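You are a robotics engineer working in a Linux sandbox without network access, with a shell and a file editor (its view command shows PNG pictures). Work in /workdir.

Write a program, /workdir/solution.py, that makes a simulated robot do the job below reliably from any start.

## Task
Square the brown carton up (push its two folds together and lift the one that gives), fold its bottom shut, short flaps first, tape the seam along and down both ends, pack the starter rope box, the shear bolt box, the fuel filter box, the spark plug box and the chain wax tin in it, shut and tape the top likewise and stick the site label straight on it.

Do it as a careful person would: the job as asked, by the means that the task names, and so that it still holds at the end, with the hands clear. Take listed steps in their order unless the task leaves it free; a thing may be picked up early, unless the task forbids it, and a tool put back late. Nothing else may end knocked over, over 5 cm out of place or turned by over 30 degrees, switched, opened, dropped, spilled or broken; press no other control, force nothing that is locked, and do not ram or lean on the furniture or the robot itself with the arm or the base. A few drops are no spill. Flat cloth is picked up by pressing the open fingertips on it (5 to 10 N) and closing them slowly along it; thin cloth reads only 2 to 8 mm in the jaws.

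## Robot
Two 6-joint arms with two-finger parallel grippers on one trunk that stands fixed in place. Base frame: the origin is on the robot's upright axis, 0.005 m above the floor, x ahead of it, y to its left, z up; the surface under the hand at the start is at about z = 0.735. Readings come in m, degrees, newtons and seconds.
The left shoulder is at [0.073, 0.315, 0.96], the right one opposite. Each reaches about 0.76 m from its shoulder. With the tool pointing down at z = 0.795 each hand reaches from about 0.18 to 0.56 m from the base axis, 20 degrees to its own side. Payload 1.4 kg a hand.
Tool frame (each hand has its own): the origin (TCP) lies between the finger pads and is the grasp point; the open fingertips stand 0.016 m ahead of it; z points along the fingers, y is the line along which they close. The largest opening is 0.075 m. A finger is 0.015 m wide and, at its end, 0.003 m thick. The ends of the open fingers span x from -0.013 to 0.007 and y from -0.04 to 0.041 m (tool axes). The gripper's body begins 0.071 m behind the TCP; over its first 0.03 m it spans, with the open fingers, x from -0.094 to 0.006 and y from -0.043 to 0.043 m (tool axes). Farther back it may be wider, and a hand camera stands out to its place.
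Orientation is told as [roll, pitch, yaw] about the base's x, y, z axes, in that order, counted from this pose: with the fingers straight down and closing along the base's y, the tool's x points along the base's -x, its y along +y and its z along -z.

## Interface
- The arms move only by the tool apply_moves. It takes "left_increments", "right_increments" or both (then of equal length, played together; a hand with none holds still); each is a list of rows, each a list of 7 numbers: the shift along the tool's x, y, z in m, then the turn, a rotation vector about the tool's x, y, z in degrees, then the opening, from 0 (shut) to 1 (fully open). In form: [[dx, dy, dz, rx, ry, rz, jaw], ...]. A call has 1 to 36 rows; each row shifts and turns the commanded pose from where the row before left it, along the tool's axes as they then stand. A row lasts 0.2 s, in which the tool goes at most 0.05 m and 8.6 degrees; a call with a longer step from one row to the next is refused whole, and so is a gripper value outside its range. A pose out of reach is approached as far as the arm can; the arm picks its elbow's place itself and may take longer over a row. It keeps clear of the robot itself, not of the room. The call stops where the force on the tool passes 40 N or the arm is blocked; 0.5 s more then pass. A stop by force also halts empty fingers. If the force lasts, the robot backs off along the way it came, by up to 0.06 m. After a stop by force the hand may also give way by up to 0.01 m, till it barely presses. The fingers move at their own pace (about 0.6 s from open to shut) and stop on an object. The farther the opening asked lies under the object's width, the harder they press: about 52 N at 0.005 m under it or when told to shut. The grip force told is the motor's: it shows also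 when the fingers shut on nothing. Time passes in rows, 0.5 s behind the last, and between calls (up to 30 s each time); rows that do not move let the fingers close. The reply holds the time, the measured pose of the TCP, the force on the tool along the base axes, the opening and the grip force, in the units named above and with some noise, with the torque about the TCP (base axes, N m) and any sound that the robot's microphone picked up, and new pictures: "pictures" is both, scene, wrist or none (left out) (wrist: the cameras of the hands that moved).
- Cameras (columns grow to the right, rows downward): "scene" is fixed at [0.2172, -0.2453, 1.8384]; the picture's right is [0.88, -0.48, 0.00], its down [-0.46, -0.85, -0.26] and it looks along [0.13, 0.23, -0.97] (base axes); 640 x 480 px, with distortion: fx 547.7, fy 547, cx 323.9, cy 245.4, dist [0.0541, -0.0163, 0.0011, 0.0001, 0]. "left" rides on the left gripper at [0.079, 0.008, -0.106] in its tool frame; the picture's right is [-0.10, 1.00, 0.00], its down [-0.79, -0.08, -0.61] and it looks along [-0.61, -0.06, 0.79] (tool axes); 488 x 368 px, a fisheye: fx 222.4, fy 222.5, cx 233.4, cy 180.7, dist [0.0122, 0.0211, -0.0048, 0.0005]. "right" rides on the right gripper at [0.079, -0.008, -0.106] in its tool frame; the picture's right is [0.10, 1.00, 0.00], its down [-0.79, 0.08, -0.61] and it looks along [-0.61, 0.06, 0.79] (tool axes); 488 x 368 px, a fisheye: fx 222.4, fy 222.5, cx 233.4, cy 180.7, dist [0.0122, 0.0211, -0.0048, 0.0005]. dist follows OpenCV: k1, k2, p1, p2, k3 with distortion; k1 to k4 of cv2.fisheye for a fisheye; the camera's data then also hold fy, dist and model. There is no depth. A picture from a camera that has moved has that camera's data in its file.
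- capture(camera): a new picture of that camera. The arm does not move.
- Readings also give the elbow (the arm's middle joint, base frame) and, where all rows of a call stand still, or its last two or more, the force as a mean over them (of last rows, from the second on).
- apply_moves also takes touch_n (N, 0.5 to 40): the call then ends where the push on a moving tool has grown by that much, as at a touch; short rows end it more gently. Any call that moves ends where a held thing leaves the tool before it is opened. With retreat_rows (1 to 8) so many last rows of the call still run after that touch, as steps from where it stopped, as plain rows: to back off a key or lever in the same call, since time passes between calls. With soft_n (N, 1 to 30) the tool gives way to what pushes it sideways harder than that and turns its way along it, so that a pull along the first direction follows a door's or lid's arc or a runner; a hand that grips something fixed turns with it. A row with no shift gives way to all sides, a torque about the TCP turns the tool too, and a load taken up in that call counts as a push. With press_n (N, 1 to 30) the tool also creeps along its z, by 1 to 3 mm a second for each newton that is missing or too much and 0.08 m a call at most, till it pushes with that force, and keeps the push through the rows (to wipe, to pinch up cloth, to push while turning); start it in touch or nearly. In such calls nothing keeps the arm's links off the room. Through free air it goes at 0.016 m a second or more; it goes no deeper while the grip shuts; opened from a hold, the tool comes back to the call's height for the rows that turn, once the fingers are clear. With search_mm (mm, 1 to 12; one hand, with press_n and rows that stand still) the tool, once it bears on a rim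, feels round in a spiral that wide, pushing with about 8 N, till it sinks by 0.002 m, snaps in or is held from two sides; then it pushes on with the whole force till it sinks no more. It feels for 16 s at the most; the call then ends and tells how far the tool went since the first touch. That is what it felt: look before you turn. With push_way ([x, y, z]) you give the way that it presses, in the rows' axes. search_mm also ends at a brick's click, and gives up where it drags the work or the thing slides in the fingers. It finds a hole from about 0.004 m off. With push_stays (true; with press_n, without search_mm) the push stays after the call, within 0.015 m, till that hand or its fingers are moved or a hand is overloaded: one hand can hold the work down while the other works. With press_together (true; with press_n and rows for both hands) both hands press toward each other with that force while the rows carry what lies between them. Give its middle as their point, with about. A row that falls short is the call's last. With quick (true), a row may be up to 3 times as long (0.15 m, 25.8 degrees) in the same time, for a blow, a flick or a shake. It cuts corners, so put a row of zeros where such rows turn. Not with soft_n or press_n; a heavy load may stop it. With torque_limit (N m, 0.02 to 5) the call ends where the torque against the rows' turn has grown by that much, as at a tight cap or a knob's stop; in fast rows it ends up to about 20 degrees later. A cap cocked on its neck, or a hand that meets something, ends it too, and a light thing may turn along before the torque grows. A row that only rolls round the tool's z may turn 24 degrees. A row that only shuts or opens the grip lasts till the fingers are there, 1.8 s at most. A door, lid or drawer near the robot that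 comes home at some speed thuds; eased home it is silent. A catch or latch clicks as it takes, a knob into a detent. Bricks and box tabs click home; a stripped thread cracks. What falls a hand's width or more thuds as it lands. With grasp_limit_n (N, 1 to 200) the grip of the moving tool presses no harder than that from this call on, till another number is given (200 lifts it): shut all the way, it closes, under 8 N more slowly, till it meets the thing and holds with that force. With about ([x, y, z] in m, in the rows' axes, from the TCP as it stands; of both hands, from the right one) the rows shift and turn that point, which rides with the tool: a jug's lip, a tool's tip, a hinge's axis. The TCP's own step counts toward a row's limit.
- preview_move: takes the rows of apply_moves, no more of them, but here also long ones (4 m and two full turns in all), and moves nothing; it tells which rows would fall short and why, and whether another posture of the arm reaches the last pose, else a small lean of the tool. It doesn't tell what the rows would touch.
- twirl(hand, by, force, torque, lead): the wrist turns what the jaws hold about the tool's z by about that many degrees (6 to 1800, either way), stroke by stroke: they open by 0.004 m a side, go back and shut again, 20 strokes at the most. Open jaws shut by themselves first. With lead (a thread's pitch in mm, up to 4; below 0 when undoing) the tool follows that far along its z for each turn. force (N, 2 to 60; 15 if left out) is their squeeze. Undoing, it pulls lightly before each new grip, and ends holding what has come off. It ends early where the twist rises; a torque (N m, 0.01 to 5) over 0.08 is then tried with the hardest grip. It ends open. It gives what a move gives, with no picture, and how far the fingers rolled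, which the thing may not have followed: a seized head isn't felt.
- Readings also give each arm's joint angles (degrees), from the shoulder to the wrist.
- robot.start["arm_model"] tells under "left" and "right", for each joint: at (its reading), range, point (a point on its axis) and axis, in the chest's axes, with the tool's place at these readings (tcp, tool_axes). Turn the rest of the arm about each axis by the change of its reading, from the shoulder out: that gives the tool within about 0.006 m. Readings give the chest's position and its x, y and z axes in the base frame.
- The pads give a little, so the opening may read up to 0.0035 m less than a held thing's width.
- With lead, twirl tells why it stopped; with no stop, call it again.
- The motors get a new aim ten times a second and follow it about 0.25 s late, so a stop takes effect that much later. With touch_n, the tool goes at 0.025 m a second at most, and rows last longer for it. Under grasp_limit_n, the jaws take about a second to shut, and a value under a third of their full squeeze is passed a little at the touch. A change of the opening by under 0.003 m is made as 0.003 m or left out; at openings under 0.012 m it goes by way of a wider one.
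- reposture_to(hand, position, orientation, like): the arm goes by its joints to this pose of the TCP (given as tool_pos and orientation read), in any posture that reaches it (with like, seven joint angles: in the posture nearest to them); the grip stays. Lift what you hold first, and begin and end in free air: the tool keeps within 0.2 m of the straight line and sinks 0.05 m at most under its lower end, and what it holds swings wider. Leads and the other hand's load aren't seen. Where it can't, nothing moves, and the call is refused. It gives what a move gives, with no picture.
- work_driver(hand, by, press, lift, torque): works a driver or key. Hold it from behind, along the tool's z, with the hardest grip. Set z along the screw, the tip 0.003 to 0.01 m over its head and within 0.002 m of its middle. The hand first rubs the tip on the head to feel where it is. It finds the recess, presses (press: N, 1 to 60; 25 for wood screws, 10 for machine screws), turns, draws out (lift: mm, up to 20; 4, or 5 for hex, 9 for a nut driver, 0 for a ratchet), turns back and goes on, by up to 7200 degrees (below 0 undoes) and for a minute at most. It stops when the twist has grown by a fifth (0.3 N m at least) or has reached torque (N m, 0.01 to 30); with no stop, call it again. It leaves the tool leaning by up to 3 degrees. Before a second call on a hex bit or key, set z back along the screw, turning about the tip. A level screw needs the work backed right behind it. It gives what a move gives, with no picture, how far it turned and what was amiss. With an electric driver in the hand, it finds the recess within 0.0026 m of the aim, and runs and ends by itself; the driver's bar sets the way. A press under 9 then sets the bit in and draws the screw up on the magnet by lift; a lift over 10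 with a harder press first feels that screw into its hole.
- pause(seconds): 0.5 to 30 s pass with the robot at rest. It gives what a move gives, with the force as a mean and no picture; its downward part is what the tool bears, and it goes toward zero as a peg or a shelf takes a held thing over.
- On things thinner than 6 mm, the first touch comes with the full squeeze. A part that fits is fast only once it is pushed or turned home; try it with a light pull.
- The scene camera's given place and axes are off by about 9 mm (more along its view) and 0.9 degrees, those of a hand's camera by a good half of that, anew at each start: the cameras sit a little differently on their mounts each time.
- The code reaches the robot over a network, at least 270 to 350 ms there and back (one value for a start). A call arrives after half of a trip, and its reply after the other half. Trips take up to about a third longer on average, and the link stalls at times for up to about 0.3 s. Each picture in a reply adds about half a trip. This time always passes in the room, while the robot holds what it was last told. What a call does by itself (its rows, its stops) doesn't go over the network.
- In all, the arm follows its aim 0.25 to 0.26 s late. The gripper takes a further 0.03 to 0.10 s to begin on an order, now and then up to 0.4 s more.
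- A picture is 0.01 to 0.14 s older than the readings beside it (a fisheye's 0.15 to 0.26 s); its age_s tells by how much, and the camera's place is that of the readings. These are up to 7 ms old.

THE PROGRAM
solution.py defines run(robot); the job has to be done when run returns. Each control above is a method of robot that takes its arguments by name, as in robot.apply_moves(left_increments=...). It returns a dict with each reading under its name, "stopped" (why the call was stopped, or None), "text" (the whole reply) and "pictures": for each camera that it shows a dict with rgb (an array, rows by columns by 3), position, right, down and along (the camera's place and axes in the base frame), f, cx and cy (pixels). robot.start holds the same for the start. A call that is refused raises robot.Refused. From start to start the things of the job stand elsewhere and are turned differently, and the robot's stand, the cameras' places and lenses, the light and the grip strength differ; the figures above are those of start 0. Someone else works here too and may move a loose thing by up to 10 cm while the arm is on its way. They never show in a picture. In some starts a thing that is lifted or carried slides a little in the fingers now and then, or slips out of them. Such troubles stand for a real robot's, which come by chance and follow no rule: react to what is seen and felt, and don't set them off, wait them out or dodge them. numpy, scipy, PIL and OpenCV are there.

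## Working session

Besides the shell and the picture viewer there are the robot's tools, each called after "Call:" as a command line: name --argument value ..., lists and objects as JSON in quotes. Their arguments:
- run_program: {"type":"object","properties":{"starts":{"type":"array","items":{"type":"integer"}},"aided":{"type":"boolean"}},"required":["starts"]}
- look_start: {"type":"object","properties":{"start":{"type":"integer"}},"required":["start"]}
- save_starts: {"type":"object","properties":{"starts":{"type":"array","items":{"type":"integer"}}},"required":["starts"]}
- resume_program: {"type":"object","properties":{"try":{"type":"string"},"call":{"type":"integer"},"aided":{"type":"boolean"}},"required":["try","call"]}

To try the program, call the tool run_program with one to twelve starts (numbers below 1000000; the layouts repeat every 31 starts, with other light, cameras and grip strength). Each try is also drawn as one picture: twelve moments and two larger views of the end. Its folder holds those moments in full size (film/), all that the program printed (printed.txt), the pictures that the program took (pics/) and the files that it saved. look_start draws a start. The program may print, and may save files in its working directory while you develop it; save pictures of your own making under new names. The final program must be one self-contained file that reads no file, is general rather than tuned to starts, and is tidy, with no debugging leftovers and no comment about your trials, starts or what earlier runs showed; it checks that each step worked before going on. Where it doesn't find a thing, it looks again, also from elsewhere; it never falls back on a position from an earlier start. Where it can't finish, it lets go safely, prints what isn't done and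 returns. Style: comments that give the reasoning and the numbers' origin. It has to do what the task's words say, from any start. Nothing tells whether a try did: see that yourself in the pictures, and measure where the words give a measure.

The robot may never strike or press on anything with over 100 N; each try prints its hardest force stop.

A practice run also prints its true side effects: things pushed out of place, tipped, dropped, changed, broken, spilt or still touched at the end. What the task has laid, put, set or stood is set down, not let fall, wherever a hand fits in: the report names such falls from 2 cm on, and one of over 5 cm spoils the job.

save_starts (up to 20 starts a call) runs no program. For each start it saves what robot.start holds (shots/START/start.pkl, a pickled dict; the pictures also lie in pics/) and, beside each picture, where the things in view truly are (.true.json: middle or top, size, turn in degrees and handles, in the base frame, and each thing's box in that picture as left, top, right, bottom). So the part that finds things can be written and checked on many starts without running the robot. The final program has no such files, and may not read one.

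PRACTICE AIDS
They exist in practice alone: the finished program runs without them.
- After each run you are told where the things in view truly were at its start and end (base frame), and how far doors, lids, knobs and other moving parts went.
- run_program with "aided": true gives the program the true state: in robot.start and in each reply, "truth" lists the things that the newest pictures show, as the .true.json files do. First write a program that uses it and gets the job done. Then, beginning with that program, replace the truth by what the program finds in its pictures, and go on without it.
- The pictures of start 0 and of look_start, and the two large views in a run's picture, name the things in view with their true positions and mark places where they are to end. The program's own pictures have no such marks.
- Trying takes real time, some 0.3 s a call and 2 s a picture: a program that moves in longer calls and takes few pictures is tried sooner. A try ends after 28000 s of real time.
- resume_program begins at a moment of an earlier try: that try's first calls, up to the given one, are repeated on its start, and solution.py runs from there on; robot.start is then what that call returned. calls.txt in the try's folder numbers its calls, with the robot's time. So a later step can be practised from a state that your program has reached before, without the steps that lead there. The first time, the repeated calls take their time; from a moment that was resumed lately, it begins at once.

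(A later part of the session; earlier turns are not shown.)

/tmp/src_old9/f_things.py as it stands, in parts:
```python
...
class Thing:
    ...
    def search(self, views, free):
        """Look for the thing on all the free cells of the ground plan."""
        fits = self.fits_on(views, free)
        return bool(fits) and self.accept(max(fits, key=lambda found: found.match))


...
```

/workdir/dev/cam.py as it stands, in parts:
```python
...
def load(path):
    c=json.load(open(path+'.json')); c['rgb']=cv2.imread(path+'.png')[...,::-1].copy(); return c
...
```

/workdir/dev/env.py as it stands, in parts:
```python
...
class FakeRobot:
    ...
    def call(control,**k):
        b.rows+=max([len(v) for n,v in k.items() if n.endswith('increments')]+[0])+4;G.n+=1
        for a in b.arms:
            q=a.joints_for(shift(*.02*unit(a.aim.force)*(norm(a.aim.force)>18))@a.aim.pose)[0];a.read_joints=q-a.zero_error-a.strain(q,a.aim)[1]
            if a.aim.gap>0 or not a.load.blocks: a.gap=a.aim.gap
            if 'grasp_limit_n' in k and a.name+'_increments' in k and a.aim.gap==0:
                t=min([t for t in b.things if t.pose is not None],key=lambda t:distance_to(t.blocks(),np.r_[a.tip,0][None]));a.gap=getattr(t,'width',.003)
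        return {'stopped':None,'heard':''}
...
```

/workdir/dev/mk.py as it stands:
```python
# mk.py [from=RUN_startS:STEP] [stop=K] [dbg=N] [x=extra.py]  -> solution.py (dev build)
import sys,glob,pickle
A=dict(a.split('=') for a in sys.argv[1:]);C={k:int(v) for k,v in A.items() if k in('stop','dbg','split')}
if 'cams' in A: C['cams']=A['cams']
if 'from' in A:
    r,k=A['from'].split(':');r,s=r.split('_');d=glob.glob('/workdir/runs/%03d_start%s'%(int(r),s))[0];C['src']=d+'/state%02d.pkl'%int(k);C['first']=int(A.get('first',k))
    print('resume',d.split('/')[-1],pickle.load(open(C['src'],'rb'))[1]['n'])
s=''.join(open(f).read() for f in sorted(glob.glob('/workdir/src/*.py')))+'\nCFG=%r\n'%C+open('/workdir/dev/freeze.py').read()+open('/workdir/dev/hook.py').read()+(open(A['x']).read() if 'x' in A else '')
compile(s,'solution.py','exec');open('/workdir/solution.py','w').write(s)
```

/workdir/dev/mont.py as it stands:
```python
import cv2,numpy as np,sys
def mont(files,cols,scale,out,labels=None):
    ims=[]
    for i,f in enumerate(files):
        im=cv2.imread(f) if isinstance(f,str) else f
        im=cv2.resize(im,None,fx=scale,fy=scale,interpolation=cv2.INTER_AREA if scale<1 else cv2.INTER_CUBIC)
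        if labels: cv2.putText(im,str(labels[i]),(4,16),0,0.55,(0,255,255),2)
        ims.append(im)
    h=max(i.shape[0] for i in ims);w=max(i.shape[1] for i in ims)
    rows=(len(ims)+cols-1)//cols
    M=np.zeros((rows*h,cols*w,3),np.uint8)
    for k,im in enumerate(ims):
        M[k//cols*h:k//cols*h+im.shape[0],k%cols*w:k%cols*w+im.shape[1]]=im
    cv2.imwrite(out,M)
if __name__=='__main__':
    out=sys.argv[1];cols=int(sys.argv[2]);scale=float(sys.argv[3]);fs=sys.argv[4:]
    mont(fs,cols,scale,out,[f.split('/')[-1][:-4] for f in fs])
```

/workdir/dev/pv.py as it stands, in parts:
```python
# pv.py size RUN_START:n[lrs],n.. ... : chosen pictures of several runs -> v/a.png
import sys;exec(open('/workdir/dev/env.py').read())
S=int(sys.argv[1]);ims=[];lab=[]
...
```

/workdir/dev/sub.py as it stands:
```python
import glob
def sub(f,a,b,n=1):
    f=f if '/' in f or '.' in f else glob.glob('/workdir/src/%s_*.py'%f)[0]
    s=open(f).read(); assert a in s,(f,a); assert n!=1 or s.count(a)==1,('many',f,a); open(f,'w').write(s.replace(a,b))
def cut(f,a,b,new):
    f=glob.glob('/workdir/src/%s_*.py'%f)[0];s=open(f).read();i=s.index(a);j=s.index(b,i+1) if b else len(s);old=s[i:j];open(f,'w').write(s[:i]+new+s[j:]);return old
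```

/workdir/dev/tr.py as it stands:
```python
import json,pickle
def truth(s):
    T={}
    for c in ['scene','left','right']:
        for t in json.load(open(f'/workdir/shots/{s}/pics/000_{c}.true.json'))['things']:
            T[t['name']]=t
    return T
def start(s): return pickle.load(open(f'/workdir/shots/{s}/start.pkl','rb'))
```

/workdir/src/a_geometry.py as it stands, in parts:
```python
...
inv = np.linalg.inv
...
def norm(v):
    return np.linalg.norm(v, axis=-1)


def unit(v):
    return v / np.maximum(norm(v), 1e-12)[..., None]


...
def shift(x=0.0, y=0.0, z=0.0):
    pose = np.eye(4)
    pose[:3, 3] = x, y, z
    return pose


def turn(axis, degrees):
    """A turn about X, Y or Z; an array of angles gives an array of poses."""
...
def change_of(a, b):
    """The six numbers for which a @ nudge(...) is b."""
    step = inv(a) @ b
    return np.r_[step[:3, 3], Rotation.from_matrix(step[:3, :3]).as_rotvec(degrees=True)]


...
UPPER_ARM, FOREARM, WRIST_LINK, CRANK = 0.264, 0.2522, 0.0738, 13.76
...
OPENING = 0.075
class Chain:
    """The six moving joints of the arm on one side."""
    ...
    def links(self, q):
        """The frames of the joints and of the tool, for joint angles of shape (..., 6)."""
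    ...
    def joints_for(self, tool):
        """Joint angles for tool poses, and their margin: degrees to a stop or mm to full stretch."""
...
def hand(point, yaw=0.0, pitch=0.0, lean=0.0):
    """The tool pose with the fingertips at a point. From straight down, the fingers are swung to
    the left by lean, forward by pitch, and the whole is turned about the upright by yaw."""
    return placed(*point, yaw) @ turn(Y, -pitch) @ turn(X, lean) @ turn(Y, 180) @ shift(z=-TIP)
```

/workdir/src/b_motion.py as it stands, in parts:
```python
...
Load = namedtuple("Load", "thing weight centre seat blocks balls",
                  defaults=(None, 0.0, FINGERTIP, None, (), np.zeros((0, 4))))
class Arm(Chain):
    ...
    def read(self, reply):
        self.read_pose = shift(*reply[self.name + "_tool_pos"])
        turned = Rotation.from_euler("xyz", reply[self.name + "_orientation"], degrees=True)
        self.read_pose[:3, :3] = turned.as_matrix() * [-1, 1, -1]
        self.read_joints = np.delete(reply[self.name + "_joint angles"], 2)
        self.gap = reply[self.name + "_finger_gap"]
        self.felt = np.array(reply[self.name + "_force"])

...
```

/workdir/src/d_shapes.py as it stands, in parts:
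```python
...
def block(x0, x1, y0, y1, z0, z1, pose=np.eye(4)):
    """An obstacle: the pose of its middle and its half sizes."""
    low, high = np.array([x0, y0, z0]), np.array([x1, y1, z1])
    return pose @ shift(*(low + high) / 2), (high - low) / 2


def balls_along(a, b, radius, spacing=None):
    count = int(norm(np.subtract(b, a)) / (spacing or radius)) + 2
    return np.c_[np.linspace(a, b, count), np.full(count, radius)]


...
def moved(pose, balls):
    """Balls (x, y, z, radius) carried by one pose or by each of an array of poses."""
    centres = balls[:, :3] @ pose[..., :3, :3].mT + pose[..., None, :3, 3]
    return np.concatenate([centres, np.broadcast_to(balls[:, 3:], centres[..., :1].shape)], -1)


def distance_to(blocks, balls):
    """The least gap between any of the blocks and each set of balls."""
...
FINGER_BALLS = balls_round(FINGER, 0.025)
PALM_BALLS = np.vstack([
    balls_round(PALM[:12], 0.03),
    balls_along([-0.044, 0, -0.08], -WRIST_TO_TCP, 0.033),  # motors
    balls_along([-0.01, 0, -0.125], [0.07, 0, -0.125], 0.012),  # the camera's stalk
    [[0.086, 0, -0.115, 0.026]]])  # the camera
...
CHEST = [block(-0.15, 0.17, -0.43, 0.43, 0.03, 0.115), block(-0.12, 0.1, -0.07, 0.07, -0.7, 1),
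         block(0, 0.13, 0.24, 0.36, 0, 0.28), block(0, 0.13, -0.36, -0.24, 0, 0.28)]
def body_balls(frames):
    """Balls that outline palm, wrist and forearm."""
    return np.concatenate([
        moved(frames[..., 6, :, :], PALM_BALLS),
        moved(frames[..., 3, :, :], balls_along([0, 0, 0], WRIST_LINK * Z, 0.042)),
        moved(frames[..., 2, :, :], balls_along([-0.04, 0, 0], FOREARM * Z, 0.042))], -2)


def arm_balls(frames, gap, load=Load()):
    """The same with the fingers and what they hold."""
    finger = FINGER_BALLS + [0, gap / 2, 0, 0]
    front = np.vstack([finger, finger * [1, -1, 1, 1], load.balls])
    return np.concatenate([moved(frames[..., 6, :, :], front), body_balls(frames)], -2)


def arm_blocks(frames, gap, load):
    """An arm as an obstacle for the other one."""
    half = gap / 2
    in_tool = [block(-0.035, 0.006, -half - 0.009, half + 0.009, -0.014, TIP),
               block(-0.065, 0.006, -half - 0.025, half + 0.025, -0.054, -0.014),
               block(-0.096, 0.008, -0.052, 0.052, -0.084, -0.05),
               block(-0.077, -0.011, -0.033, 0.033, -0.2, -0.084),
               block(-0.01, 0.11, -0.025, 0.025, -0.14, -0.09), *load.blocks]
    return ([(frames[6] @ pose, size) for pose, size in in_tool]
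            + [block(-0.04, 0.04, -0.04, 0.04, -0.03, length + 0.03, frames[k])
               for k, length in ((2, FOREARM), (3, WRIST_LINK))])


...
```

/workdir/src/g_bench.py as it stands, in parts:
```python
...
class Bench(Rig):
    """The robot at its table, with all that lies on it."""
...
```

View /workdir/runs/111_start0/film.png

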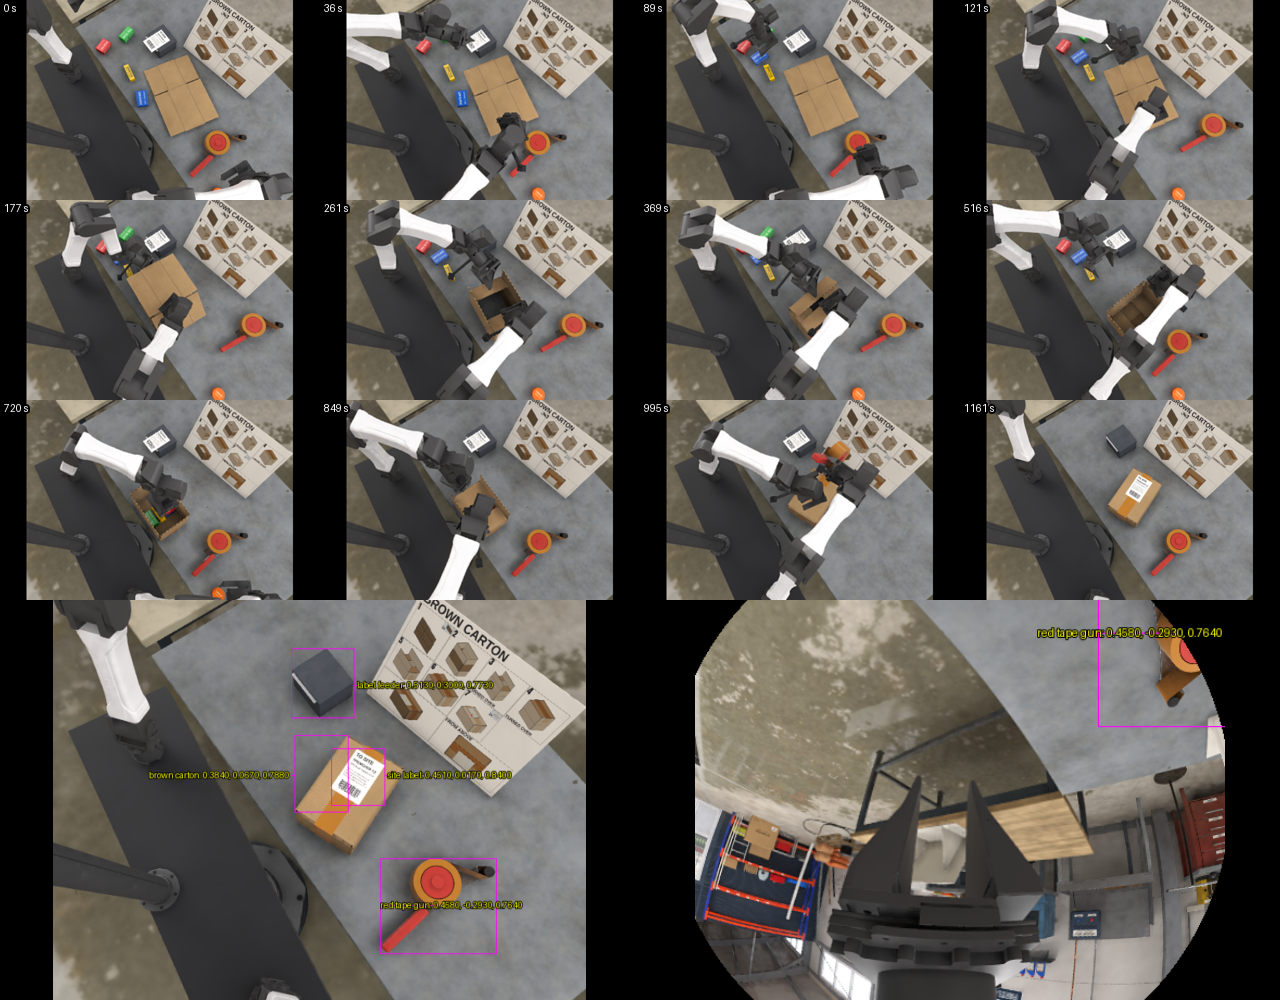

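```bash
cd /workdir && cat dev/env.py | cut -c1-260; sed -n '/== 5 /,$p' runs/111_start12/log.txt | cut -c1-170 | grep -v '!!'; sed -n 274,277p runs/111_start0/calls.txt | cut -c1-400
```

```text
# exec'd by offline scripts: loads src + helpers
import sys,glob,pickle,time,os,json
sys.path.insert(0,'/workdir/dev')
for _f in sorted(glob.glob('/workdir/src/*.py')): exec(compile(open(_f).read(),_f,'exec'))
from tr import truth,start
from mont import mont
np.set_printoptions(precision=3,suppress=True,linewidth=200)
def load_survey(s,cal=True):
    d=glob.glob('/workdir/runs/042_start%d'%s)[0];st,A=pickle.load(open(d+'/survey.pkl','rb'));arms={}
    for n,a in A.items():
        arms[n]=Arm(n,start(s));arms[n].__dict__.update({k:x for k,x in a.items() if k!='shoulder'})
    views=[]
    for x in st:
        v=View.__new__(View);v.__dict__.update(x);v.arm=arms[x['arm']];v.states={arms[n]:q for n,q in x['states'].items()};v.loads={};views.append(v)
    arms=list(arms.values())
    if cal:
        for a,(z,m,sh,cl) in zip(arms,pickle.load(open(d+'/cal.pkl','rb'))): a.zero_error=z;a.mount=m;a.shoulder=shift(*sh-.74*Z);a.cloud=cl-.74*Z
    for v in views: v.place()
    for a in arms: a.grey=balance([v for v in views if v.arm is a])
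    return views,arms,d
def drawpoly(im,v,P,col,k=1,closed=True):
    P=np.asarray(P,float);Q=np.vstack([np.linspace(a,b,8) for a,b in zip(P,np.roll(P,-1,0))]);uv=v.pixels(apply(inv(v.pose),Q))
    cv2.polylines(im,[np.int32(((uv+.5)*k-.5)*16)],True,col,1,cv2.LINE_AA,4)
def big(v,k): return cv2.resize(v.rgb[...,::-1],None,fx=k,fy=k,interpolation=cv2.INTER_CUBIC)

def outline(im,v,faces,col=(255,0,255)):
    cv2.drawContours(im,cv2.findContours(silhouette(v,faces),cv2.RETR_LIST,cv2.CHAIN_APPROX_NONE)[0],-1,col,1)
class FakeRobot:
    class Refused(Exception): pass
    def __init__(s,n): s.start=start(n)
def replay_survey(s):
    views,arms,d=load_survey(s,False);b=Bench(FakeRobot(s));b.left,b.right=b.arms=arms;it=iter(views)
    for v in views:v.maps={}
    b.swing=lambda *a,**k:None;b.look=lambda *a:[next(it),next(it)]
    b.survey();del b.swing,b.look;return b,views
def fake_bench(s):
    f='/workdir/dev/benches/%d.pkl'%s
    if os.path.exists(f):
        b=Bench(FakeRobot(s));thaw(b,f);return b
    b=Bench(FakeRobot(s));T=truth(s);z0=[t for t in T.values() if 'box' in t['name']][0]['foot_top_z'][0]
    for a in b.arms: a.shoulder=Chain(a.side,z0).shoulder;a.aim=Aim(a.links(SURVEY[-1])[-1],0);a.gap=0
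    I=T['brown carton inside'];b.carton.pose=placed(*I['top'][:2],0,I['yaw'])@shift(.075,.045)
    for t in b.things[2:]:
        n=[k for k in T if k.endswith(t.name)]
        if n: t.pose=placed(*T[n[0]]['centre'][:2],t.height,T[n[0]]['yaw']+90*(t is b.label))
    return b
exec(open('/workdir/dev/freeze.py').read())
def LOG(*a): pass
def DBG(*a): pass
def STATE(*a): return ""
CFG={}
def dry(b,verbose=False):
    "make a bench run without a robot: moves succeed at once, things are where expected"
    global gauge,fit,coloured,seam_is_covered
    b.rows=0
    for t in b.loose:
        if t.arm is None: t.arm=b.right if t is b.gun or t.round else b.left
    def call(control,**k):
        b.rows+=max([len(v) for n,v in k.items() if n.endswith('increments')]+[0])+4;G.n+=1
        for a in b.arms:
            q=a.joints_for(shift(*.02*unit(a.aim.force)*(norm(a.aim.force)>18))@a.aim.pose)[0];a.read_joints=q-a.zero_error-a.strain(q,a.aim)[1]
            if a.aim.gap>0 or not a.load.blocks: a.gap=a.aim.gap
            if 'grasp_limit_n' in k and a.name+'_increments' in k and a.aim.gap==0:
                t=min([t for t in b.things if t.pose is not None],key=lambda t:distance_to(t.blocks(),np.r_[a.tip,0][None]));a.gap=getattr(t,'width',.003)
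        return {'stopped':None,'heard':''}
    def move(paths,speed=.12,rest=0,**k):
        r=Rig.move(b,paths,speed,rest,**k);G.n-=1;b.rows-=4;call('',**k,**{a.name+'_increments':[] for a in paths});f=sys._getframe(1)
        return dict(r,heard='rip rip'+' snap'*('cut' in f.f_locals.get('parts',())+f.f_back.f_locals.get('parts',())))
    b.move=move;b.call=call;b.look=lambda *a:[None]
    Thing.refit=lambda *a,**k:True;Thing.best_fit=lambda *a:Fit(0,1,1,1);gauge=lambda *a:None;coloured=lambda *a:-1;seam_is_covered=lambda *a:True;fit=lambda *a:Fit(np.zeros(3),1,999,0)
    return b
def load_views(run,*ns,state=None):
    d=glob.glob('/workdir/runs/%03d_start%s'%tuple(map(int,run.split('_'))))[0];b=Bench(FakeRobot(0));thaw(b,d+'/'+state+'.pkl' if state else sorted(glob.glob(d+'/state*.pkl'))[-1]);arms={a.name:a for a in b.arms};out=[]
    for n in ns:
        for f in sorted(glob.glob(d+'/views/%03d_[lr]*.pkl'%n)):
            x=pickle.load(open(f,'rb'));v=View.__new__(View);v.__dict__.update(x);v.arm=arms[x['arm']];v.states={arms[k]:q for k,q in x['states'].items()};v.loads={arms[k]:Load(None,*q) for k,q in x.get('loads',{}).items()};v.place();out.append(v)
    return b,out
def topview(b,extra=(),k=330):
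    im=np.full((int(.95*k),int(1.6*k),3),40,np.uint8)
    def px(P): P=np.asarray(P);return np.int32(np.c_[(.85-P[:,1])*k,(.95-P[:,0])*k])
    def hull(bl): return cv2.convexHull(px(apply(bl[0],np.array(list(itertools.product((-1,1),repeat=3)))*bl[1])))
    if b.table is not None: cv2.fillPoly(im,[px(apply(b.table,TABLE_TOP[0]))],(110,110,110))
    C=dict(white=(230,230,230),card=(100,150,190),gun=(60,60,220),blue=(255,80,0),red=(0,0,255),green=(0,200,0),yellow=(0,230,230),orange=(0,130,255))
    for t in b.things:
        for bl in t.blocks(): cv2.fillPoly(im,[hull(bl)],C[t.colour])
    for bl in list(extra)+CHEST: cv2.polylines(im,[hull(bl)],True,(255,0,255),1)
    return im
def state(run,k):
    d=glob.glob('/workdir/runs/%03d_start%s'%tuple(map(int,run.split('_'))))[0];b=Bench(FakeRobot(0));thaw(b,d+('/state%02d.pkl'%k if k!='f' else '/fail.pkl'));return b
def watch(b):
    "dry bench that prints the least distance between the arms in two-handed moves"
    m=b.move
    def mv(paths,speed=.12,**k):
        if speed<.2 and max(map(len,paths.values()))>1:
            P={a:paths.get(a,[a.aim]) for a in b.arms};n=max(map(len,P.values()));d=[]
            for i in range(n):
                l,r=(P[a][min(i,len(P[a])-1)] for a in b.arms);A,B=(arm_balls(a.links(a.joints_for(x.pose)[0]),x.gap or 0,a.load) for a,x in zip(b.arms,(l,r)))
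                d.append((norm(A[:,None,:3]-B[:,:3])-A[:,3:]-B[:,3]).min())
            if min(d)<.005: print('   arms apart',np.round(np.array(d)*1e3).astype(int))
        return m(paths,speed,**k)
    b.move=mv;return b
def TRUE(*a): return ""
class G: n=0;seen={};truth={}
def INSIDE(*a): return ""
def apart(b,l,r,ld=Load(),who=False):
    A,B=(arm_balls(a.links(a.joints_for(x.pose)[0]),x.gap or 0,L) for a,x,L in zip(b.arms,(l,r),(Load(),ld)));D=norm(A[:,None,:3]-B[:,:3])-A[:,3:]-B[:,3]
    i,j=np.unravel_index(D.argmin(),D.shape)
    return (int(D.min()*1e3),A[i,3],B[j,3]) if who else int(D.min()*1e3)
def scene_px(p,P):
    R=np.array([p['right'],p['down'],p['along']]);q=(np.asarray(P,float)-p['position'])@R.T;u=q[...,:2]/q[...,2:];r=np.minimum((u**2).sum(-1,keepdims=True),1)
    return u*(1+p['dist'][0]*r+p['dist'][1]*r*r)*[p['f'],p['fy']]+[p['cx'],p['cy']]
def scene_overlay(s,b):
    p=start(s)['pictures']['scene'];im=np.ascontiguousarray(p['rgb'][...,::-1]);z=(.96-b.left.shoulder[2,3])*Z
    for F in (apply(b.table,TABLE_TOP),apply(b.leaflet.pose,LEAFLET_SHEET)): cv2.polylines(im,[np.int32(scene_px(p,rims(F)[0]+z))],True,(255,0,255),2)
    return im
== 5 tape the bottom #105 t=370 cpu=44
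  fit #107 tape gun  [ 0.57  -0.312] [18] m0.52 586 d[-1  0  1] 
  take tape gun |r e[-2  0  0] 0d F[0 0 0] g21
  FAILED #113 reposture_to was refused: it found no way there; nothing moved
  FAILED #113 a move ended early (out of reach)
  fit #118 carton  [ 0.443 -0.049] [-163   87   56   92   12   99] m0.57 747 d[ 2  3 -1] bbf=52 fbf=52 lbf=97 lw=87 rbf=94 brown=[0.426, 0.024] -163
  gauge #119 tape gun [-6.615  8.99   5.147] 0.6253 338.7 [2.215 3.17  0.865]
   shut (18, 48, 14) |l e[-1 -4  2] 1d F[ 0  1 19] g34 bbf=90 fbf=90 lbf=97 rbf=95 brown=[0.424, 0.022] -164
   start 1 False |r e[-10  23  45] 5d F[ 2  0 -1] g21
  FAILED #121 the tape gun is held up
  FAILED #126 a move ended early (out of reach)
  fit #131 carton NO [ 0.447 -0.057] [-152   87   72   92   12   98] m0.16 645 d[ 4 -8 11] bbf=53 fbf=53 lbf=97 lw=87 rbf=94 brown=[0.364, 0.022] -167
  fit #131 carton NO [ 0.447 -0.057] [-152   87   72   92   12   98] m0.16 645 d[ 4 -8 11] bbf=53 fbf=53 lbf=97 lw=87 rbf=94 brown=[0.364, 0.022] -167
  fit #131 carton NO [ 0.591 -0.049] [-122   87   55   92   11   99] m0.18 847 d[148   0  41] bbf=53 fbf=53 lbf=97 lw=87 rbf=94 brown=[0.364, 0.022] -167
  FAILED #133 a move ended early (out of reach)
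  fit #136 carton  [ 0.371 -0.054] [-167   87   54   92   12   99] m0.64 709 d[-72  -5  -4] bbf=53 fbf=53 lbf=97 lw=87 rbf=94 brown=[0.364, 0.022] -167
  FAILED #136 the carton is not where the hands expect it
reach_for:1393 <- tape_seam:2223 <- persist:1451 <- run:2576
  > fail #139 t=445 |l e[-1  1  1] 0d F[ 1 -1  2] g74 |r e[-1  1  1] 0d F[3 1 0] g21 bbf=53 fbf=53 lbf=97 lw=87 rbf=94 brown=[0.364, 0.022] -167
274 973.3 s apply_moves
275 974.9 s apply_moves
276 976.8 s apply_moves
277 977.9 s reposture_to
```

```bash
cd /workdir; cat > dev/x_probe.py <<'E'
def run(robot):
    b=Bench(robot);R=np.random.default_rng(1);out=[];L,Rr=b.arms
    for a in b.arms: a.shoulder=Chain(a.side).shoulder
    def dist(P,g):
        A,B=(arm_balls(a.links(a.joints_for(p)[0]),x) for a,p,x in zip(b.arms,P,g));D=norm(A[:,None,:3]-B[:,:3])-A[:,3:]-B[:,3];return D.min()
    t0=time.time()
    while len(out)<700:
        c=np.array([R.uniform(.3,.55),R.uniform(-.1,.1),R.uniform(.85,1.0)])
        P=[hand(c+R.normal(0,[.06,.03,.05]),-a.side*R.uniform(-40,100),R.uniform(-5,75),R.normal(0,20))@turn(Z,R.normal(0,35)) for a in b.arms];g=R.choice([0,.03,.075],2)
        ways=[[shift(y=a.side*s)@p for a,p in zip(b.arms,P)] for s in np.arange(.2,-.05,-.002)]
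        k=next((k for k,w in enumerate(ways) if k%4==0 and dist(w,g)<-.012),None)
        if k is None or k<36: continue
        ways=ways[k-34:k+1]
        if min(a.joints_for(np.array([w[i] for w in ways]))[1].min() for i,a in enumerate(b.arms))<5: continue
        if min(distance_to(CHEST,arm_balls(a.links(a.joints_for(w[i])[0]),0)-[0,0,.74,0]) for w in (ways[0],ways[-1]) for i,a in enumerate(b.arms))<0: continue
        kw={}
        for i,a in enumerate(b.arms):
            S=[a.read_pose]+[w[i] for w in ways];kw[a.name+'_increments']=[[*change_of(x,y).tolist(),float(g[i]/OPENING)] for x,y in zip(S,S[1:])]
        try: r=robot.preview_move(**kw)
        except robot.Refused as e: print(e);continue
        out.append((np.array(ways),g,r['text']))
        if len(out)<3: print(r['text'][:700])
    pickle.dump(out,open('probe.pkl','wb'))
E
python3 dev/mk.py x=dev/x_probe.py
```

```text
(no output)
```

Call:
run_program --starts '[0]' --aided true

```text
start 0: the program ran to its end; ended at 298 s after 700 calls; force stops 0; side effects: none; picture: runs/112_start0/film.png
truly, at the start (base frame, m): starter rope box middle [0.285, 0.084, 0.747], turned 69.0 degrees; brown carton inside top [0.428, 0.096, 0.814], turned -97.0 degrees; shear bolt box middle [0.244, 0.434, 0.75], turned -151.0 degrees; fuel filter box middle [0.38, 0.435, 0.754], turned -156.0 degrees; spark plug box middle [0.293, 0.236, 0.748], turned -94.0 degrees; chain wax tin middle [0.37, -0.466, 0.753], turned -73.0 degrees; site label middle [0.487, 0.297, 0.81], turned -84.0 degrees; red tape gun middle [0.451, -0.296, 0.764], turned 11.0 degrees; brown carton right wall middle [0.45, -0.094, 0.739], turned to 2.0 degrees (shut 90.0, open 0.0); brown carton right bottom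 flap middle [0.366, -0.083, 0.739], turned to -0.0 degrees (shut 90.0, open 0.0); brown carton right top flap middle [0.535, -0.103, 0.739], turned to -0.0 degrees (shut 90.0, open 0.0); brown carton back wall middle [0.455, -0.058, 0.746], turned to 178.0 degrees (shut 90.0, open 0.0); brown carton back bottom flap middle [0.366, -0.048, 0.746], turned to 0.0 degrees (shut 90.0, open 0.0); brown carton back top flap middle [0.543, -0.069, 0.746], turned to 0.0 degrees (shut 90.0, open 0.0)
truly, at the end (base frame, m): starter rope box middle [0.285, 0.084, 0.747], turned 69.0 degrees; brown carton inside top [0.428, 0.096, 0.814], turned -97.0 degrees; shear bolt box middle [0.244, 0.434, 0.75], turned -151.0 degrees; fuel filter box middle [0.38, 0.435, 0.754], turned -156.0 degrees; spark plug box middle [0.293, 0.236, 0.748], turned -94.0 degrees; chain wax tin middle [0.37, -0.466, 0.753], turned -73.0 degrees; site label middle [0.487, 0.297, 0.81], turned -84.0 degrees; red tape gun middle [0.451, -0.296, 0.764], turned 11.0 degrees; brown carton right wall middle [0.45, -0.094, 0.739], turned to 2.0 degrees (shut 90.0, open 0.0); brown carton right bottom flap middle [0.366, -0.083, 0.739], turned to -0.0 degrees (shut 90.0, open 0.0); brown carton right top flap middle [0.535, -0.103, 0.739], turned to -0.0 degrees (shut 90.0, open 0.0); brown carton back wall middle [0.455, -0.058, 0.746], turned to 178.0 degrees (shut 90.0, open 0.0); brown carton back bottom flap middle [0.366, -0.048, 0.746], turned to 0.0 degrees (shut 90.0, open 0.0); brown carton back top flap middle [0.543, -0.069, 0.746], turned to 0.0 degrees (shut 90.0, open 0.0)
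truly, parts that move: brown carton right wall turns from 90 (shut) to 0 (open) degrees: 2 at the start, 2 to 2 on the way, 2 at the end; brown carton right bottom flap turns from 90 (shut) to 0 (open) degrees: -0 at the start, -0 to -0 on the way, -0 at the end; brown carton right top flap turns from 90 (shut) to 0 (open) degrees: -0 at the start, -0 to -0 on the way, -0 at the end; brown carton back wall turns from 90 (shut) to 0 (open) degrees: 178 at the start, 178 to 178 on the way, 178 at the end; brown carton back bottom flap turns from 90 (shut) to 0 (open) degrees: 0 at the start, 0 to 0 on the way, 0 at the end; brown carton back top flap turns from 90 (shut) to 0 (open) degrees: 0 at the start, 0 to 0 on the way, 0 at the end
every row is in reach
every row is in reach
```

```bash
cd /workdir && python3 - <<'E'
import pickle,re,collections
o=pickle.load(open('runs/112_start0/probe.pkl','rb'))
c=collections.Counter(re.sub(r'[\d.]+','N',t)[:200] for _,_,t in o)
for k,v in c.most_common(5): print(v,k)
print([t for _,_,t in o if 'other' in t][:2])
E
```

```text
693 every row is in reach
3 left hand would fall short: row N (row N: the arm would meet the other arm; short by N m and N degrees; another posture of the arm reaches the last pose)
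right hand would fall short: row N (row N: the
1 right hand would fall short: row N, N, N, N, N, N, N, N, N, N, N, N, N, N, N, N, N, N, N, N, N (row N: the arm would meet the robot's body; short by N m and N degrees; no clear posture reaches the las
1 left hand would fall short: row N (row N: joint N at its end (N is at the shoulder); short by N m and N degrees; another posture of the arm reaches the last pose)
1 left hand would fall short: row N, N, N, N, N, N, N, N, N, N, N, N, N, N, N, N, N, N, N, N, N, N, N, N, N, N, N, N, N, N, N, N, N, N, N (row N: the arm would meet the robot's body; short by N m and N 
['left hand would fall short: row 1 (row 1: the arm would meet the other arm; short by 0.026 m and 6.0 degrees; another posture of the arm reaches the last pose)\nright hand would fall short: row 1 (row 1: the arm would meet the other arm; short by 0.019 m and 5.0 degrees; another posture of the arm reaches the last pose)', 'left hand would fall short: row 1 (row 1: the arm would meet the other arm; short by 0.025 m and 3.0 degrees; another posture of the arm reaches the last pose)\nright hand would fall short: row 1 (row 1: the arm would meet the other arm; short by 0.014 m and 2.0 degrees; another posture of the arm reaches the last pose)']
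```

```bash
cd /workdir && cat > dev/x_probe.py <<'E'
def run(robot):
    b=Bench(robot);R=np.random.default_rng(1);out=[];L,A=b.arms
    for a in b.arms: a.shoulder=Chain(a.side).shoulder
    def rnd(a,c): return hand(c,-a.side*R.uniform(-40,100),R.uniform(-5,75),R.normal(0,20))@turn(Z,R.normal(0,35))
    for it in range(36):
        while 1:
            c=np.array([R.uniform(.33,.5),R.uniform(-.08,.05),R.uniform(.88,1.0)]);P=rnd(L,c);q,m=L.joints_for(P)
            if m>10 and distance_to(CHEST,arm_balls(L.links(q),0)-[0,0,.74,0])>.02: break
        g=R.choice([0,.03,.075],2)
        try:
            b.call('reposture_to',hand='left',position=P[:3,3].tolist(),orientation=Rotation.from_matrix(P[:3,:3]*[-1,1,-1]).as_euler('xyz',degrees=True).tolist(),like=np.insert(q,2,0).tolist())
            b.call('apply_moves',left_increments=[[0]*6+[g[0]/OPENING]]*4,right_increments=[[0]*6+[g[1]/OPENING]]*4)
        except Failed: continue
        B=arm_balls(L.links(L.read_joints),g[0])
        def dist(p):
            C=arm_balls(A.links(A.joints_for(p)[0]),g[1]);return (norm(C[:,None,:3]-B[:,:3])-C[:,3:]-B[:,3]).min()
        n=0
        for _ in range(1500):
            p=rnd(A,c+R.normal(0,[.06,.04,.06]));u=unit(R.normal([0,-1,.2],.6))
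            ways=[shift(*u*s)@p for s in np.arange(.25,-.08,-.002)]
            k=next((k for k,w in enumerate(ways) if k%4==0 and dist(w)<-.008),None)
            if k is None or k<36: continue
            ways=ways[k-34:k+1]
            if A.joints_for(np.array(ways))[1].min()<5 or min(distance_to(CHEST,arm_balls(A.links(A.joints_for(w)[0]),0)-[0,0,.74,0]) for w in (ways[0],ways[-1]))<0: continue
            S=[A.read_pose]+ways
            r=robot.preview_move(right_increments=[[*change_of(x,y).tolist(),float(g[1]/OPENING)] for x,y in zip(S,S[1:])])
            out.append((L.read_joints,np.array(ways),g,r['text']));n+=1
            if n>=25: break
    pickle.dump(out,open('probe.pkl','wb'))
E
python3 dev/mk.py x=dev/x_probe.py
```

```text
(no output)
```

Call:
run_program --starts '[0]' --aided true

```text
start 0: the program ran to its end; ended at 487 s after 972 calls; force stops 0; side effects: none; picture: runs/113_start0/film.png
truly, at the start (base frame, m): starter rope box middle [0.285, 0.084, 0.747], turned 69.0 degrees; brown carton inside top [0.428, 0.096, 0.814], turned -97.0 degrees; shear bolt box middle [0.244, 0.434, 0.75], turned -151.0 degrees; fuel filter box middle [0.38, 0.435, 0.754], turned -156.0 degrees; spark plug box middle [0.293, 0.236, 0.748], turned -94.0 degrees; chain wax tin middle [0.37, -0.466, 0.753], turned -73.0 degrees; site label middle [0.487, 0.297, 0.81], turned -84.0 degrees; red tape gun middle [0.451, -0.296, 0.764], turned 11.0 degrees; brown carton right wall middle [0.45, -0.094, 0.739], turned to 2.0 degrees (shut 90.0, open 0.0); brown carton right bottom flap middle [0.366, -0.083, 0.739], turned to -0.0 degrees (shut 90.0, open 0.0); brown carton right top flap middle [0.535, -0.103, 0.739], turned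 to -0.0 degrees (shut 90.0, open 0.0); brown carton back wall middle [0.455, -0.058, 0.746], turned to 178.0 degrees (shut 90.0, open 0.0); brown carton back bottom flap middle [0.366, -0.048, 0.746], turned to 0.0 degrees (shut 90.0, open 0.0); brown carton back top flap middle [0.543, -0.069, 0.746], turned to 0.0 degrees (shut 90.0, open 0.0)
truly, at the end (base frame, m): starter rope box middle [0.285, 0.084, 0.747], turned 69.0 degrees; brown carton inside top [0.428, 0.096, 0.814], turned -97.0 degrees; shear bolt box middle [0.244, 0.434, 0.75], turned -151.0 degrees; fuel filter box middle [0.38, 0.435, 0.754], turned -156.0 degrees; spark plug box middle [0.293, 0.236, 0.748], turned -94.0 degrees; chain wax tin middle [0.37, -0.466, 0.753], turned -73.0 degrees; site label middle [0.487, 0.297, 0.81], turned -84.0 degrees; brown carton back bottom flap middle [0.366, -0.048, 0.746], turned to 0.0 degrees (shut 90.0, open 0.0); brown carton back wall middle [0.455, -0.058, 0.746], turned to 178.0 degrees (shut 90.0, open 0.0); red tape gun middle [0.451, -0.296, 0.764], turned 11.0 degrees; brown carton right bottom flap middle [0.366, -0.083, 0.739], turned to -0.0 degrees (shut 90.0, open 0.0); brown carton right wall middle [0.45, -0.094, 0.739], turned to 2.0 degrees (shut 90.0, open 0.0); brown carton front bottom flap middle [0.384, 0.101, 0.737], turned to 0.0 degrees (shut 90.0, open 0.0); brown carton left bottom flap middle [0.392, 0.135, 0.743], turned to 0.0 degrees (shut 90.0, open 0.0); brown carton back top flap middle [0.543, -0.069, 0.746], turned to 0.0 degrees (shut 90.0, open 0.0); brown carton left wall middle [0.476, 0.125, 0.743], turned to 2.0 degrees (shut 90.0, open 0.0)
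truly, parts that move: brown carton right wall turns from 90 (shut) to 0 (open) degrees: 2 at the start, 2 to 2 on the way, 2 at the end; brown carton right bottom flap turns from 90 (shut) to 0 (open) degrees: -0 at the start, -0 to -0 on the way, -0 at the end; brown carton right top flap turns from 90 (shut) to 0 (open) degrees: -0 at the start, -0 to -0 on the way, -0 at the end; brown carton back wall turns from 90 (shut) to 0 (open) degrees: 178 at the start, 178 to 178 on the way, 178 at the end; brown carton back bottom flap turns from 90 (shut) to 0 (open) degrees: 0 at the start, 0 to 0 on the way, 0 at the end; brown carton back top flap turns from 90 (shut) to 0 (open) degrees: 0 at the start, 0 to 0 on the way, 0 at the end; brown carton front bottom flap turns from 90 (shut) to 0 (open) degrees: 0 at the start, 0 to 0 on the way, 0 at the end; brown carton left bottom flap turns from 90 (shut) to 0 (open) degrees: 0 at the start, 0 to 0 on the way, 0 at the end
```

```bash
cd /workdir && cat > dev/pr.py <<'E'
exec(open('/workdir/dev/env.py').read())
import re,collections
o=pickle.load(open('runs/113_start0/probe.pkl','rb'));L,R=Chain(1),Chain(-1);S=[]
for q,ways,g,t in o:
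    m=re.search(r'short: row ([\d, ]+) \(row (\d+): the arm would meet the other arm; short by ([\d.]+)',t)
    if m and int(m[2])>2: S.append((L.links(q),R.links(R.joints_for(ways[int(m[2])-1])[0]),g,float(m[3])))
print(len(o),len(S),collections.Counter(re.sub(r'[\d., ]+',' ',t)[:70] for *_,t in o).most_common(3),np.percentile([s[3] for s in S],[5,50,95]))
E
cat > /tmp/a.py <<'E'
exec(open('/workdir/dev/pr.py').read())
nf=2*len(FINGER_BALLS);names=['fing']*nf+['palm']*int((PALM_BALLS[:,3]<.002).sum())+['motor']*int((PALM_BALLS[:,3]==.033).sum())+['stalk']*int((PALM_BALLS[:,3]==.012).sum())+['cam']+['wrist']*3+['fore']*20
D=collections.defaultdict(list)
for a,b,g,_ in S:
    A,B=arm_balls(a,g[0]),arm_balls(b,g[1]);d=norm(A[:,None,:3]-B[:,:3])-A[:,3:]-B[:,3];i,j=np.unravel_index(d.argmin(),d.shape)
    D[tuple(sorted([names[i],names[j]]))].append((d.min(),distance_to(arm_blocks(a,g[0],Load()),B),distance_to(arm_blocks(b,g[1],Load()),A)))
for k,v in sorted(D.items()):
    v=np.array(v)*1e3
    if len(v)>4: print(k,len(v),np.percentile(v[:,0],[0,50,100]).round(),np.percentile(v[:,1:],[0,50,100]).round())
E
python3 /tmp/a.py
```

```text
900 321 [('every row is in reach', 495), ('right hand would fall short: row (row : the arm would meet the other a', 405)] [0.003 0.004 0.005]
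('cam', 'fing') 7 [-9. -1. 40.] [-15.  -5.  33.]
('cam', 'stalk') 5 [-8.  0. 24.] [-30. -12.  12.]
('cam', 'wrist') 15 [-15.   5.  36.] [-25.  -3.  35.]
('fing', 'fing') 29 [-1.  5. 26.] [-19.  -5.  21.]
('fing', 'motor') 56 [-13.  -4.  32.] [-28. -16.  22.]
('fing', 'palm') 60 [ 0.  7. 50.] [-21.  -2.  38.]
('fing', 'stalk') 6 [-11.   7.  17.] [-21.  -4.  16.]
('fing', 'wrist') 50 [-14.  -2.  48.] [-28.  -8.  42.]
('motor', 'palm') 24 [-11.  -7.  13.] [-25. -16.  11.]
('palm', 'palm') 18 [-0. 13. 47.] [-17.   4.  38.]
('palm', 'wrist') 29 [-13.   3.  43.] [-31.  -5.  35.]
```

```bash
cd /workdir && cat > /tmp/a.py <<'E'
exec(open('/workdir/dev/pr.py').read())
from scipy.optimize import differential_evolution
# free samples too
F=[]
for q,ways,g,t in o:
    if t.startswith('every'): F.append((L.links(q),R.links(R.joints_for(ways[-1])[0]),g,0))
def prep(S):
    out=[]
    for a,b,g,_ in S:
        A,B=arm_balls(a,g[0]),arm_balls(b,g[1]);A[A[:,3]>.02,3]-=.008;B[B[:,3]>.02,3]-=.008;d=(norm(A[:,None,:3]-B[:,:3])-A[:,3:]-B[:,3]).min()
        out.append((d,g,moved(inv(a[6]),B),moved(inv(b[6]),A)))
    return out
P=prep(S);PF=prep(F)
for gl in (0,.03,.075):
    for gr in (0,.03,.075):
        v=[p[0] for p in P if p[1][0]==gl and p[1][1]==gr];print(gl,gr,len(v),np.percentile(v,[0,50,90,100]).round(3))
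d0=np.array([p[0] for p in P]);O=np.array([[p[2],p[3]] for p in P]);OF=np.array([[p[2],p[3]] for p in PF])
def cost(x):
    def f(O): return np.min([(norm(O[...,:3]-x[:3]*[1,s,1])-O[...,3]).min((1,2)) for s in (1,-1)],0)-x[3]
    return np.sum((np.minimum(d0,f(O))-.005)**2)+np.sum(np.minimum(f(OF)-.005,0)**2)
print(np.sum((d0-.005)**2))
r=differential_evolution(cost,[(-.15,.15),(0,.12),(-.25,.03),(0,.04)],seed=0,maxiter=25,popsize=10);print(r.x,r.fun)
E
python3 /tmp/a.py
```

```text
900 321 [('every row is in reach', 495), ('right hand would fall short: row (row : the arm would meet the other a', 405)] [0.003 0.004 0.005]
0 0 49 [-0.006  0.004  0.024  0.046]
0 0.03 33 [-0.     0.006  0.03   0.05 ]
0 0.075 42 [-0.011  0.007  0.023  0.048]
0.03 0 26 [-0.005  0.006  0.025  0.039]
0.03 0.03 30 [-0.003  0.007  0.036  0.052]
0.03 0.075 53 [-0.008  0.004  0.016  0.056]
0.075 0 29 [-0.004  0.005  0.024  0.032]
0.075 0.03 32 [-0.004  0.013  0.042  0.058]
0.075 0.075 27 [-0.006  0.005  0.018  0.049]
0.06366344636366565
[-0.056  0.101 -0.182  0.   ] 0.02971553933757459
```

```bash
cd /workdir && cat > /tmp/a.py <<'E'
exec(open('/workdir/dev/pr.py').read())
from scipy.optimize import differential_evolution
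F=[(L.links(q),R.links(R.joints_for(ways[-1])[0]),g,0) for q,ways,g,t in o if t.startswith('every')]
def prep(S,k):
    out=[]
    for a,b,g,_ in S:
        A,B=arm_balls(a,g[0]),arm_balls(b,g[1]);A[A[:,3]>.02,3]-=.008;B[B[:,3]>.02,3]-=.008;d=(norm(A[:,None,:3]-B[:,:3])-A[:,3:]-B[:,3]).min()
        out.append((d,g,moved(inv(a[k]),B),moved(inv(b[k]),A)))
    return out
for k in (2,3,4,6):
  P=prep(S,k);PF=prep(F,k)
  d0=np.array([p[0] for p in P]);O=np.float32([[p[2],p[3]] for p in P]);OF=np.float32([[p[2],p[3]] for p in PF])
  for mode in ('same','mirror'):
    def cost(x):
        c=np.float32([x[:3],x[:3]*[1,-1 if mode=='mirror' else 1,1]])[:,None]
        def f(O): return (np.sqrt(((O[...,:3]-c)**2).sum(-1))-O[...,3]).min((1,2))-x[3]
        return np.sum((np.minimum(d0,f(O))-.005)**2)+np.sum(np.minimum(f(OF)-.005,0)**2)
    r=differential_evolution(cost,[(-.15,.15),(-.12,.12),(-.25,.03) if k==6 else (-.1,.3 if k==2 else .15),(0,.04)],seed=0,maxiter=30,popsize=10);print(k,mode,r.x,round(r.fun,4))
E
python3 /tmp/a.py
```

```text
900 321 [('every row is in reach', 495), ('right hand would fall short: row (row : the arm would meet the other a', 405)] [0.003 0.004 0.005]
2 same [-0.12  -0.051  0.3    0.011] 0.0504
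2 mirror [-0.13  -0.086  0.299  0.001] 0.0456
3 same [-0.072  0.002  0.078  0.024] 0.0151
3 mirror [-0.073 -0.003  0.079  0.022] 0.0151
4 same [-0.071  0.001  0.001  0.025] 0.0153
4 mirror [-0.072 -0.003  0.002  0.024] 0.0152
6 same [-0.052 -0.102 -0.183  0.001] 0.0391
6 mirror [-0.08  -0.079 -0.171  0.006] 0.0303
```

```bash
cd /workdir && python3 - <<'E'
exec(open('/workdir/dev/sub.py').read())
sub('d',"""        moved(frames[..., 3, :, :], balls_along([0, 0, 0], WRIST_LINK * Z, 0.042)),
""","""        moved(frames[..., 4, :, :], balls_along([-0.07, 0, 0], [-0.045, 0, 0], 0.03)),
        moved(frames[..., 3, :, :], balls_along([0, 0, 0], WRIST_LINK * Z, 0.04)),
""")
sub('d',"""            + [block(-0.04, 0.04, -0.04, 0.04, -0.03, length + 0.03, frames[k])
""","""            + [block(-0.098, 0, -0.03, 0.03, -0.03, 0.03, frames[4])]
            + [block(-0.04, 0.04, -0.04, 0.04, -0.03, length + 0.03, frames[k])
""")
E
cat > /tmp/a.py <<'E'
exec(open('/workdir/dev/pr.py').read())
nf=2*len(FINGER_BALLS);names=['fing']*nf+['palm']*int((PALM_BALLS[:,3]<.002).sum())+['motor']*int((PALM_BALLS[:,3]==.033).sum())+['stalk']*int((PALM_BALLS[:,3]==.012).sum())+['cam']+['m5']*2+['wrist']*3+['fore']*20
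D=collections.defaultdict(list)
for a,b,g,_ in S:
    A,B=arm_balls(a,g[0]),arm_balls(b,g[1]);d=norm(A[:,None,:3]-B[:,:3])-A[:,3:]-B[:,3];i,j=np.unravel_index(d.argmin(),d.shape)
    D[tuple(sorted([names[i],names[j]]))].append((d.min(),distance_to(arm_blocks(a,g[0],Load()),B),distance_to(arm_blocks(b,g[1],Load()),A)))
for k,v in sorted(D.items()):
    v=np.array(v)*1e3
    if len(v)>4 or v[:,0].max()>15: print(k,len(v),np.percentile(v[:,0],[0,50,100]).round(),np.percentile(v[:,1:],[0,50,100]).round())
E
python3 /tmp/a.py
```

```text
900 321 [('every row is in reach', 495), ('right hand would fall short: row (row : the arm would meet the other a', 405)] [0.003 0.004 0.005]
('cam', 'm5') 7 [-18. -14.  -5.] [-31. -19. -10.]
('fing', 'fing') 9 [-1.  2.  6.] [-18. -10.   4.]
('fing', 'fore') 9 [-3.  2. 16.] [-14.  -4.  14.]
('fing', 'm5') 41 [-6. -0.  8.] [-21.  -7.   5.]
('fing', 'motor') 41 [-13.  -6.   2.] [-28. -17.  -4.]
('fing', 'palm') 14 [ 0.  4. 12.] [-15.  -7.   7.]
('fing', 'wrist') 25 [-12.  -4.   5.] [-28. -12.   1.]
('fore', 'm5') 12 [-12.   0.  14.] [-19. -10.  13.]
('m5', 'm5') 23 [-6.  4. 14.] [-19.  -8.   4.]
('m5', 'motor') 8 [-7. -3.  1.] [-25. -14.  -3.]
('m5', 'palm') 36 [-12.   0.   8.] [-31.  -9.   4.]
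('m5', 'stalk') 6 [-9. -3. -0.] [-24. -15. -13.]
('m5', 'wrist') 28 [-19.  -4.   5.] [-29. -13.   3.]
('motor', 'palm') 23 [-11.  -7.  12.] [-25. -17.   8.]
('palm', 'wrist') 10 [-11.  -3.   4.] [-16.  -9.  -1.]
```

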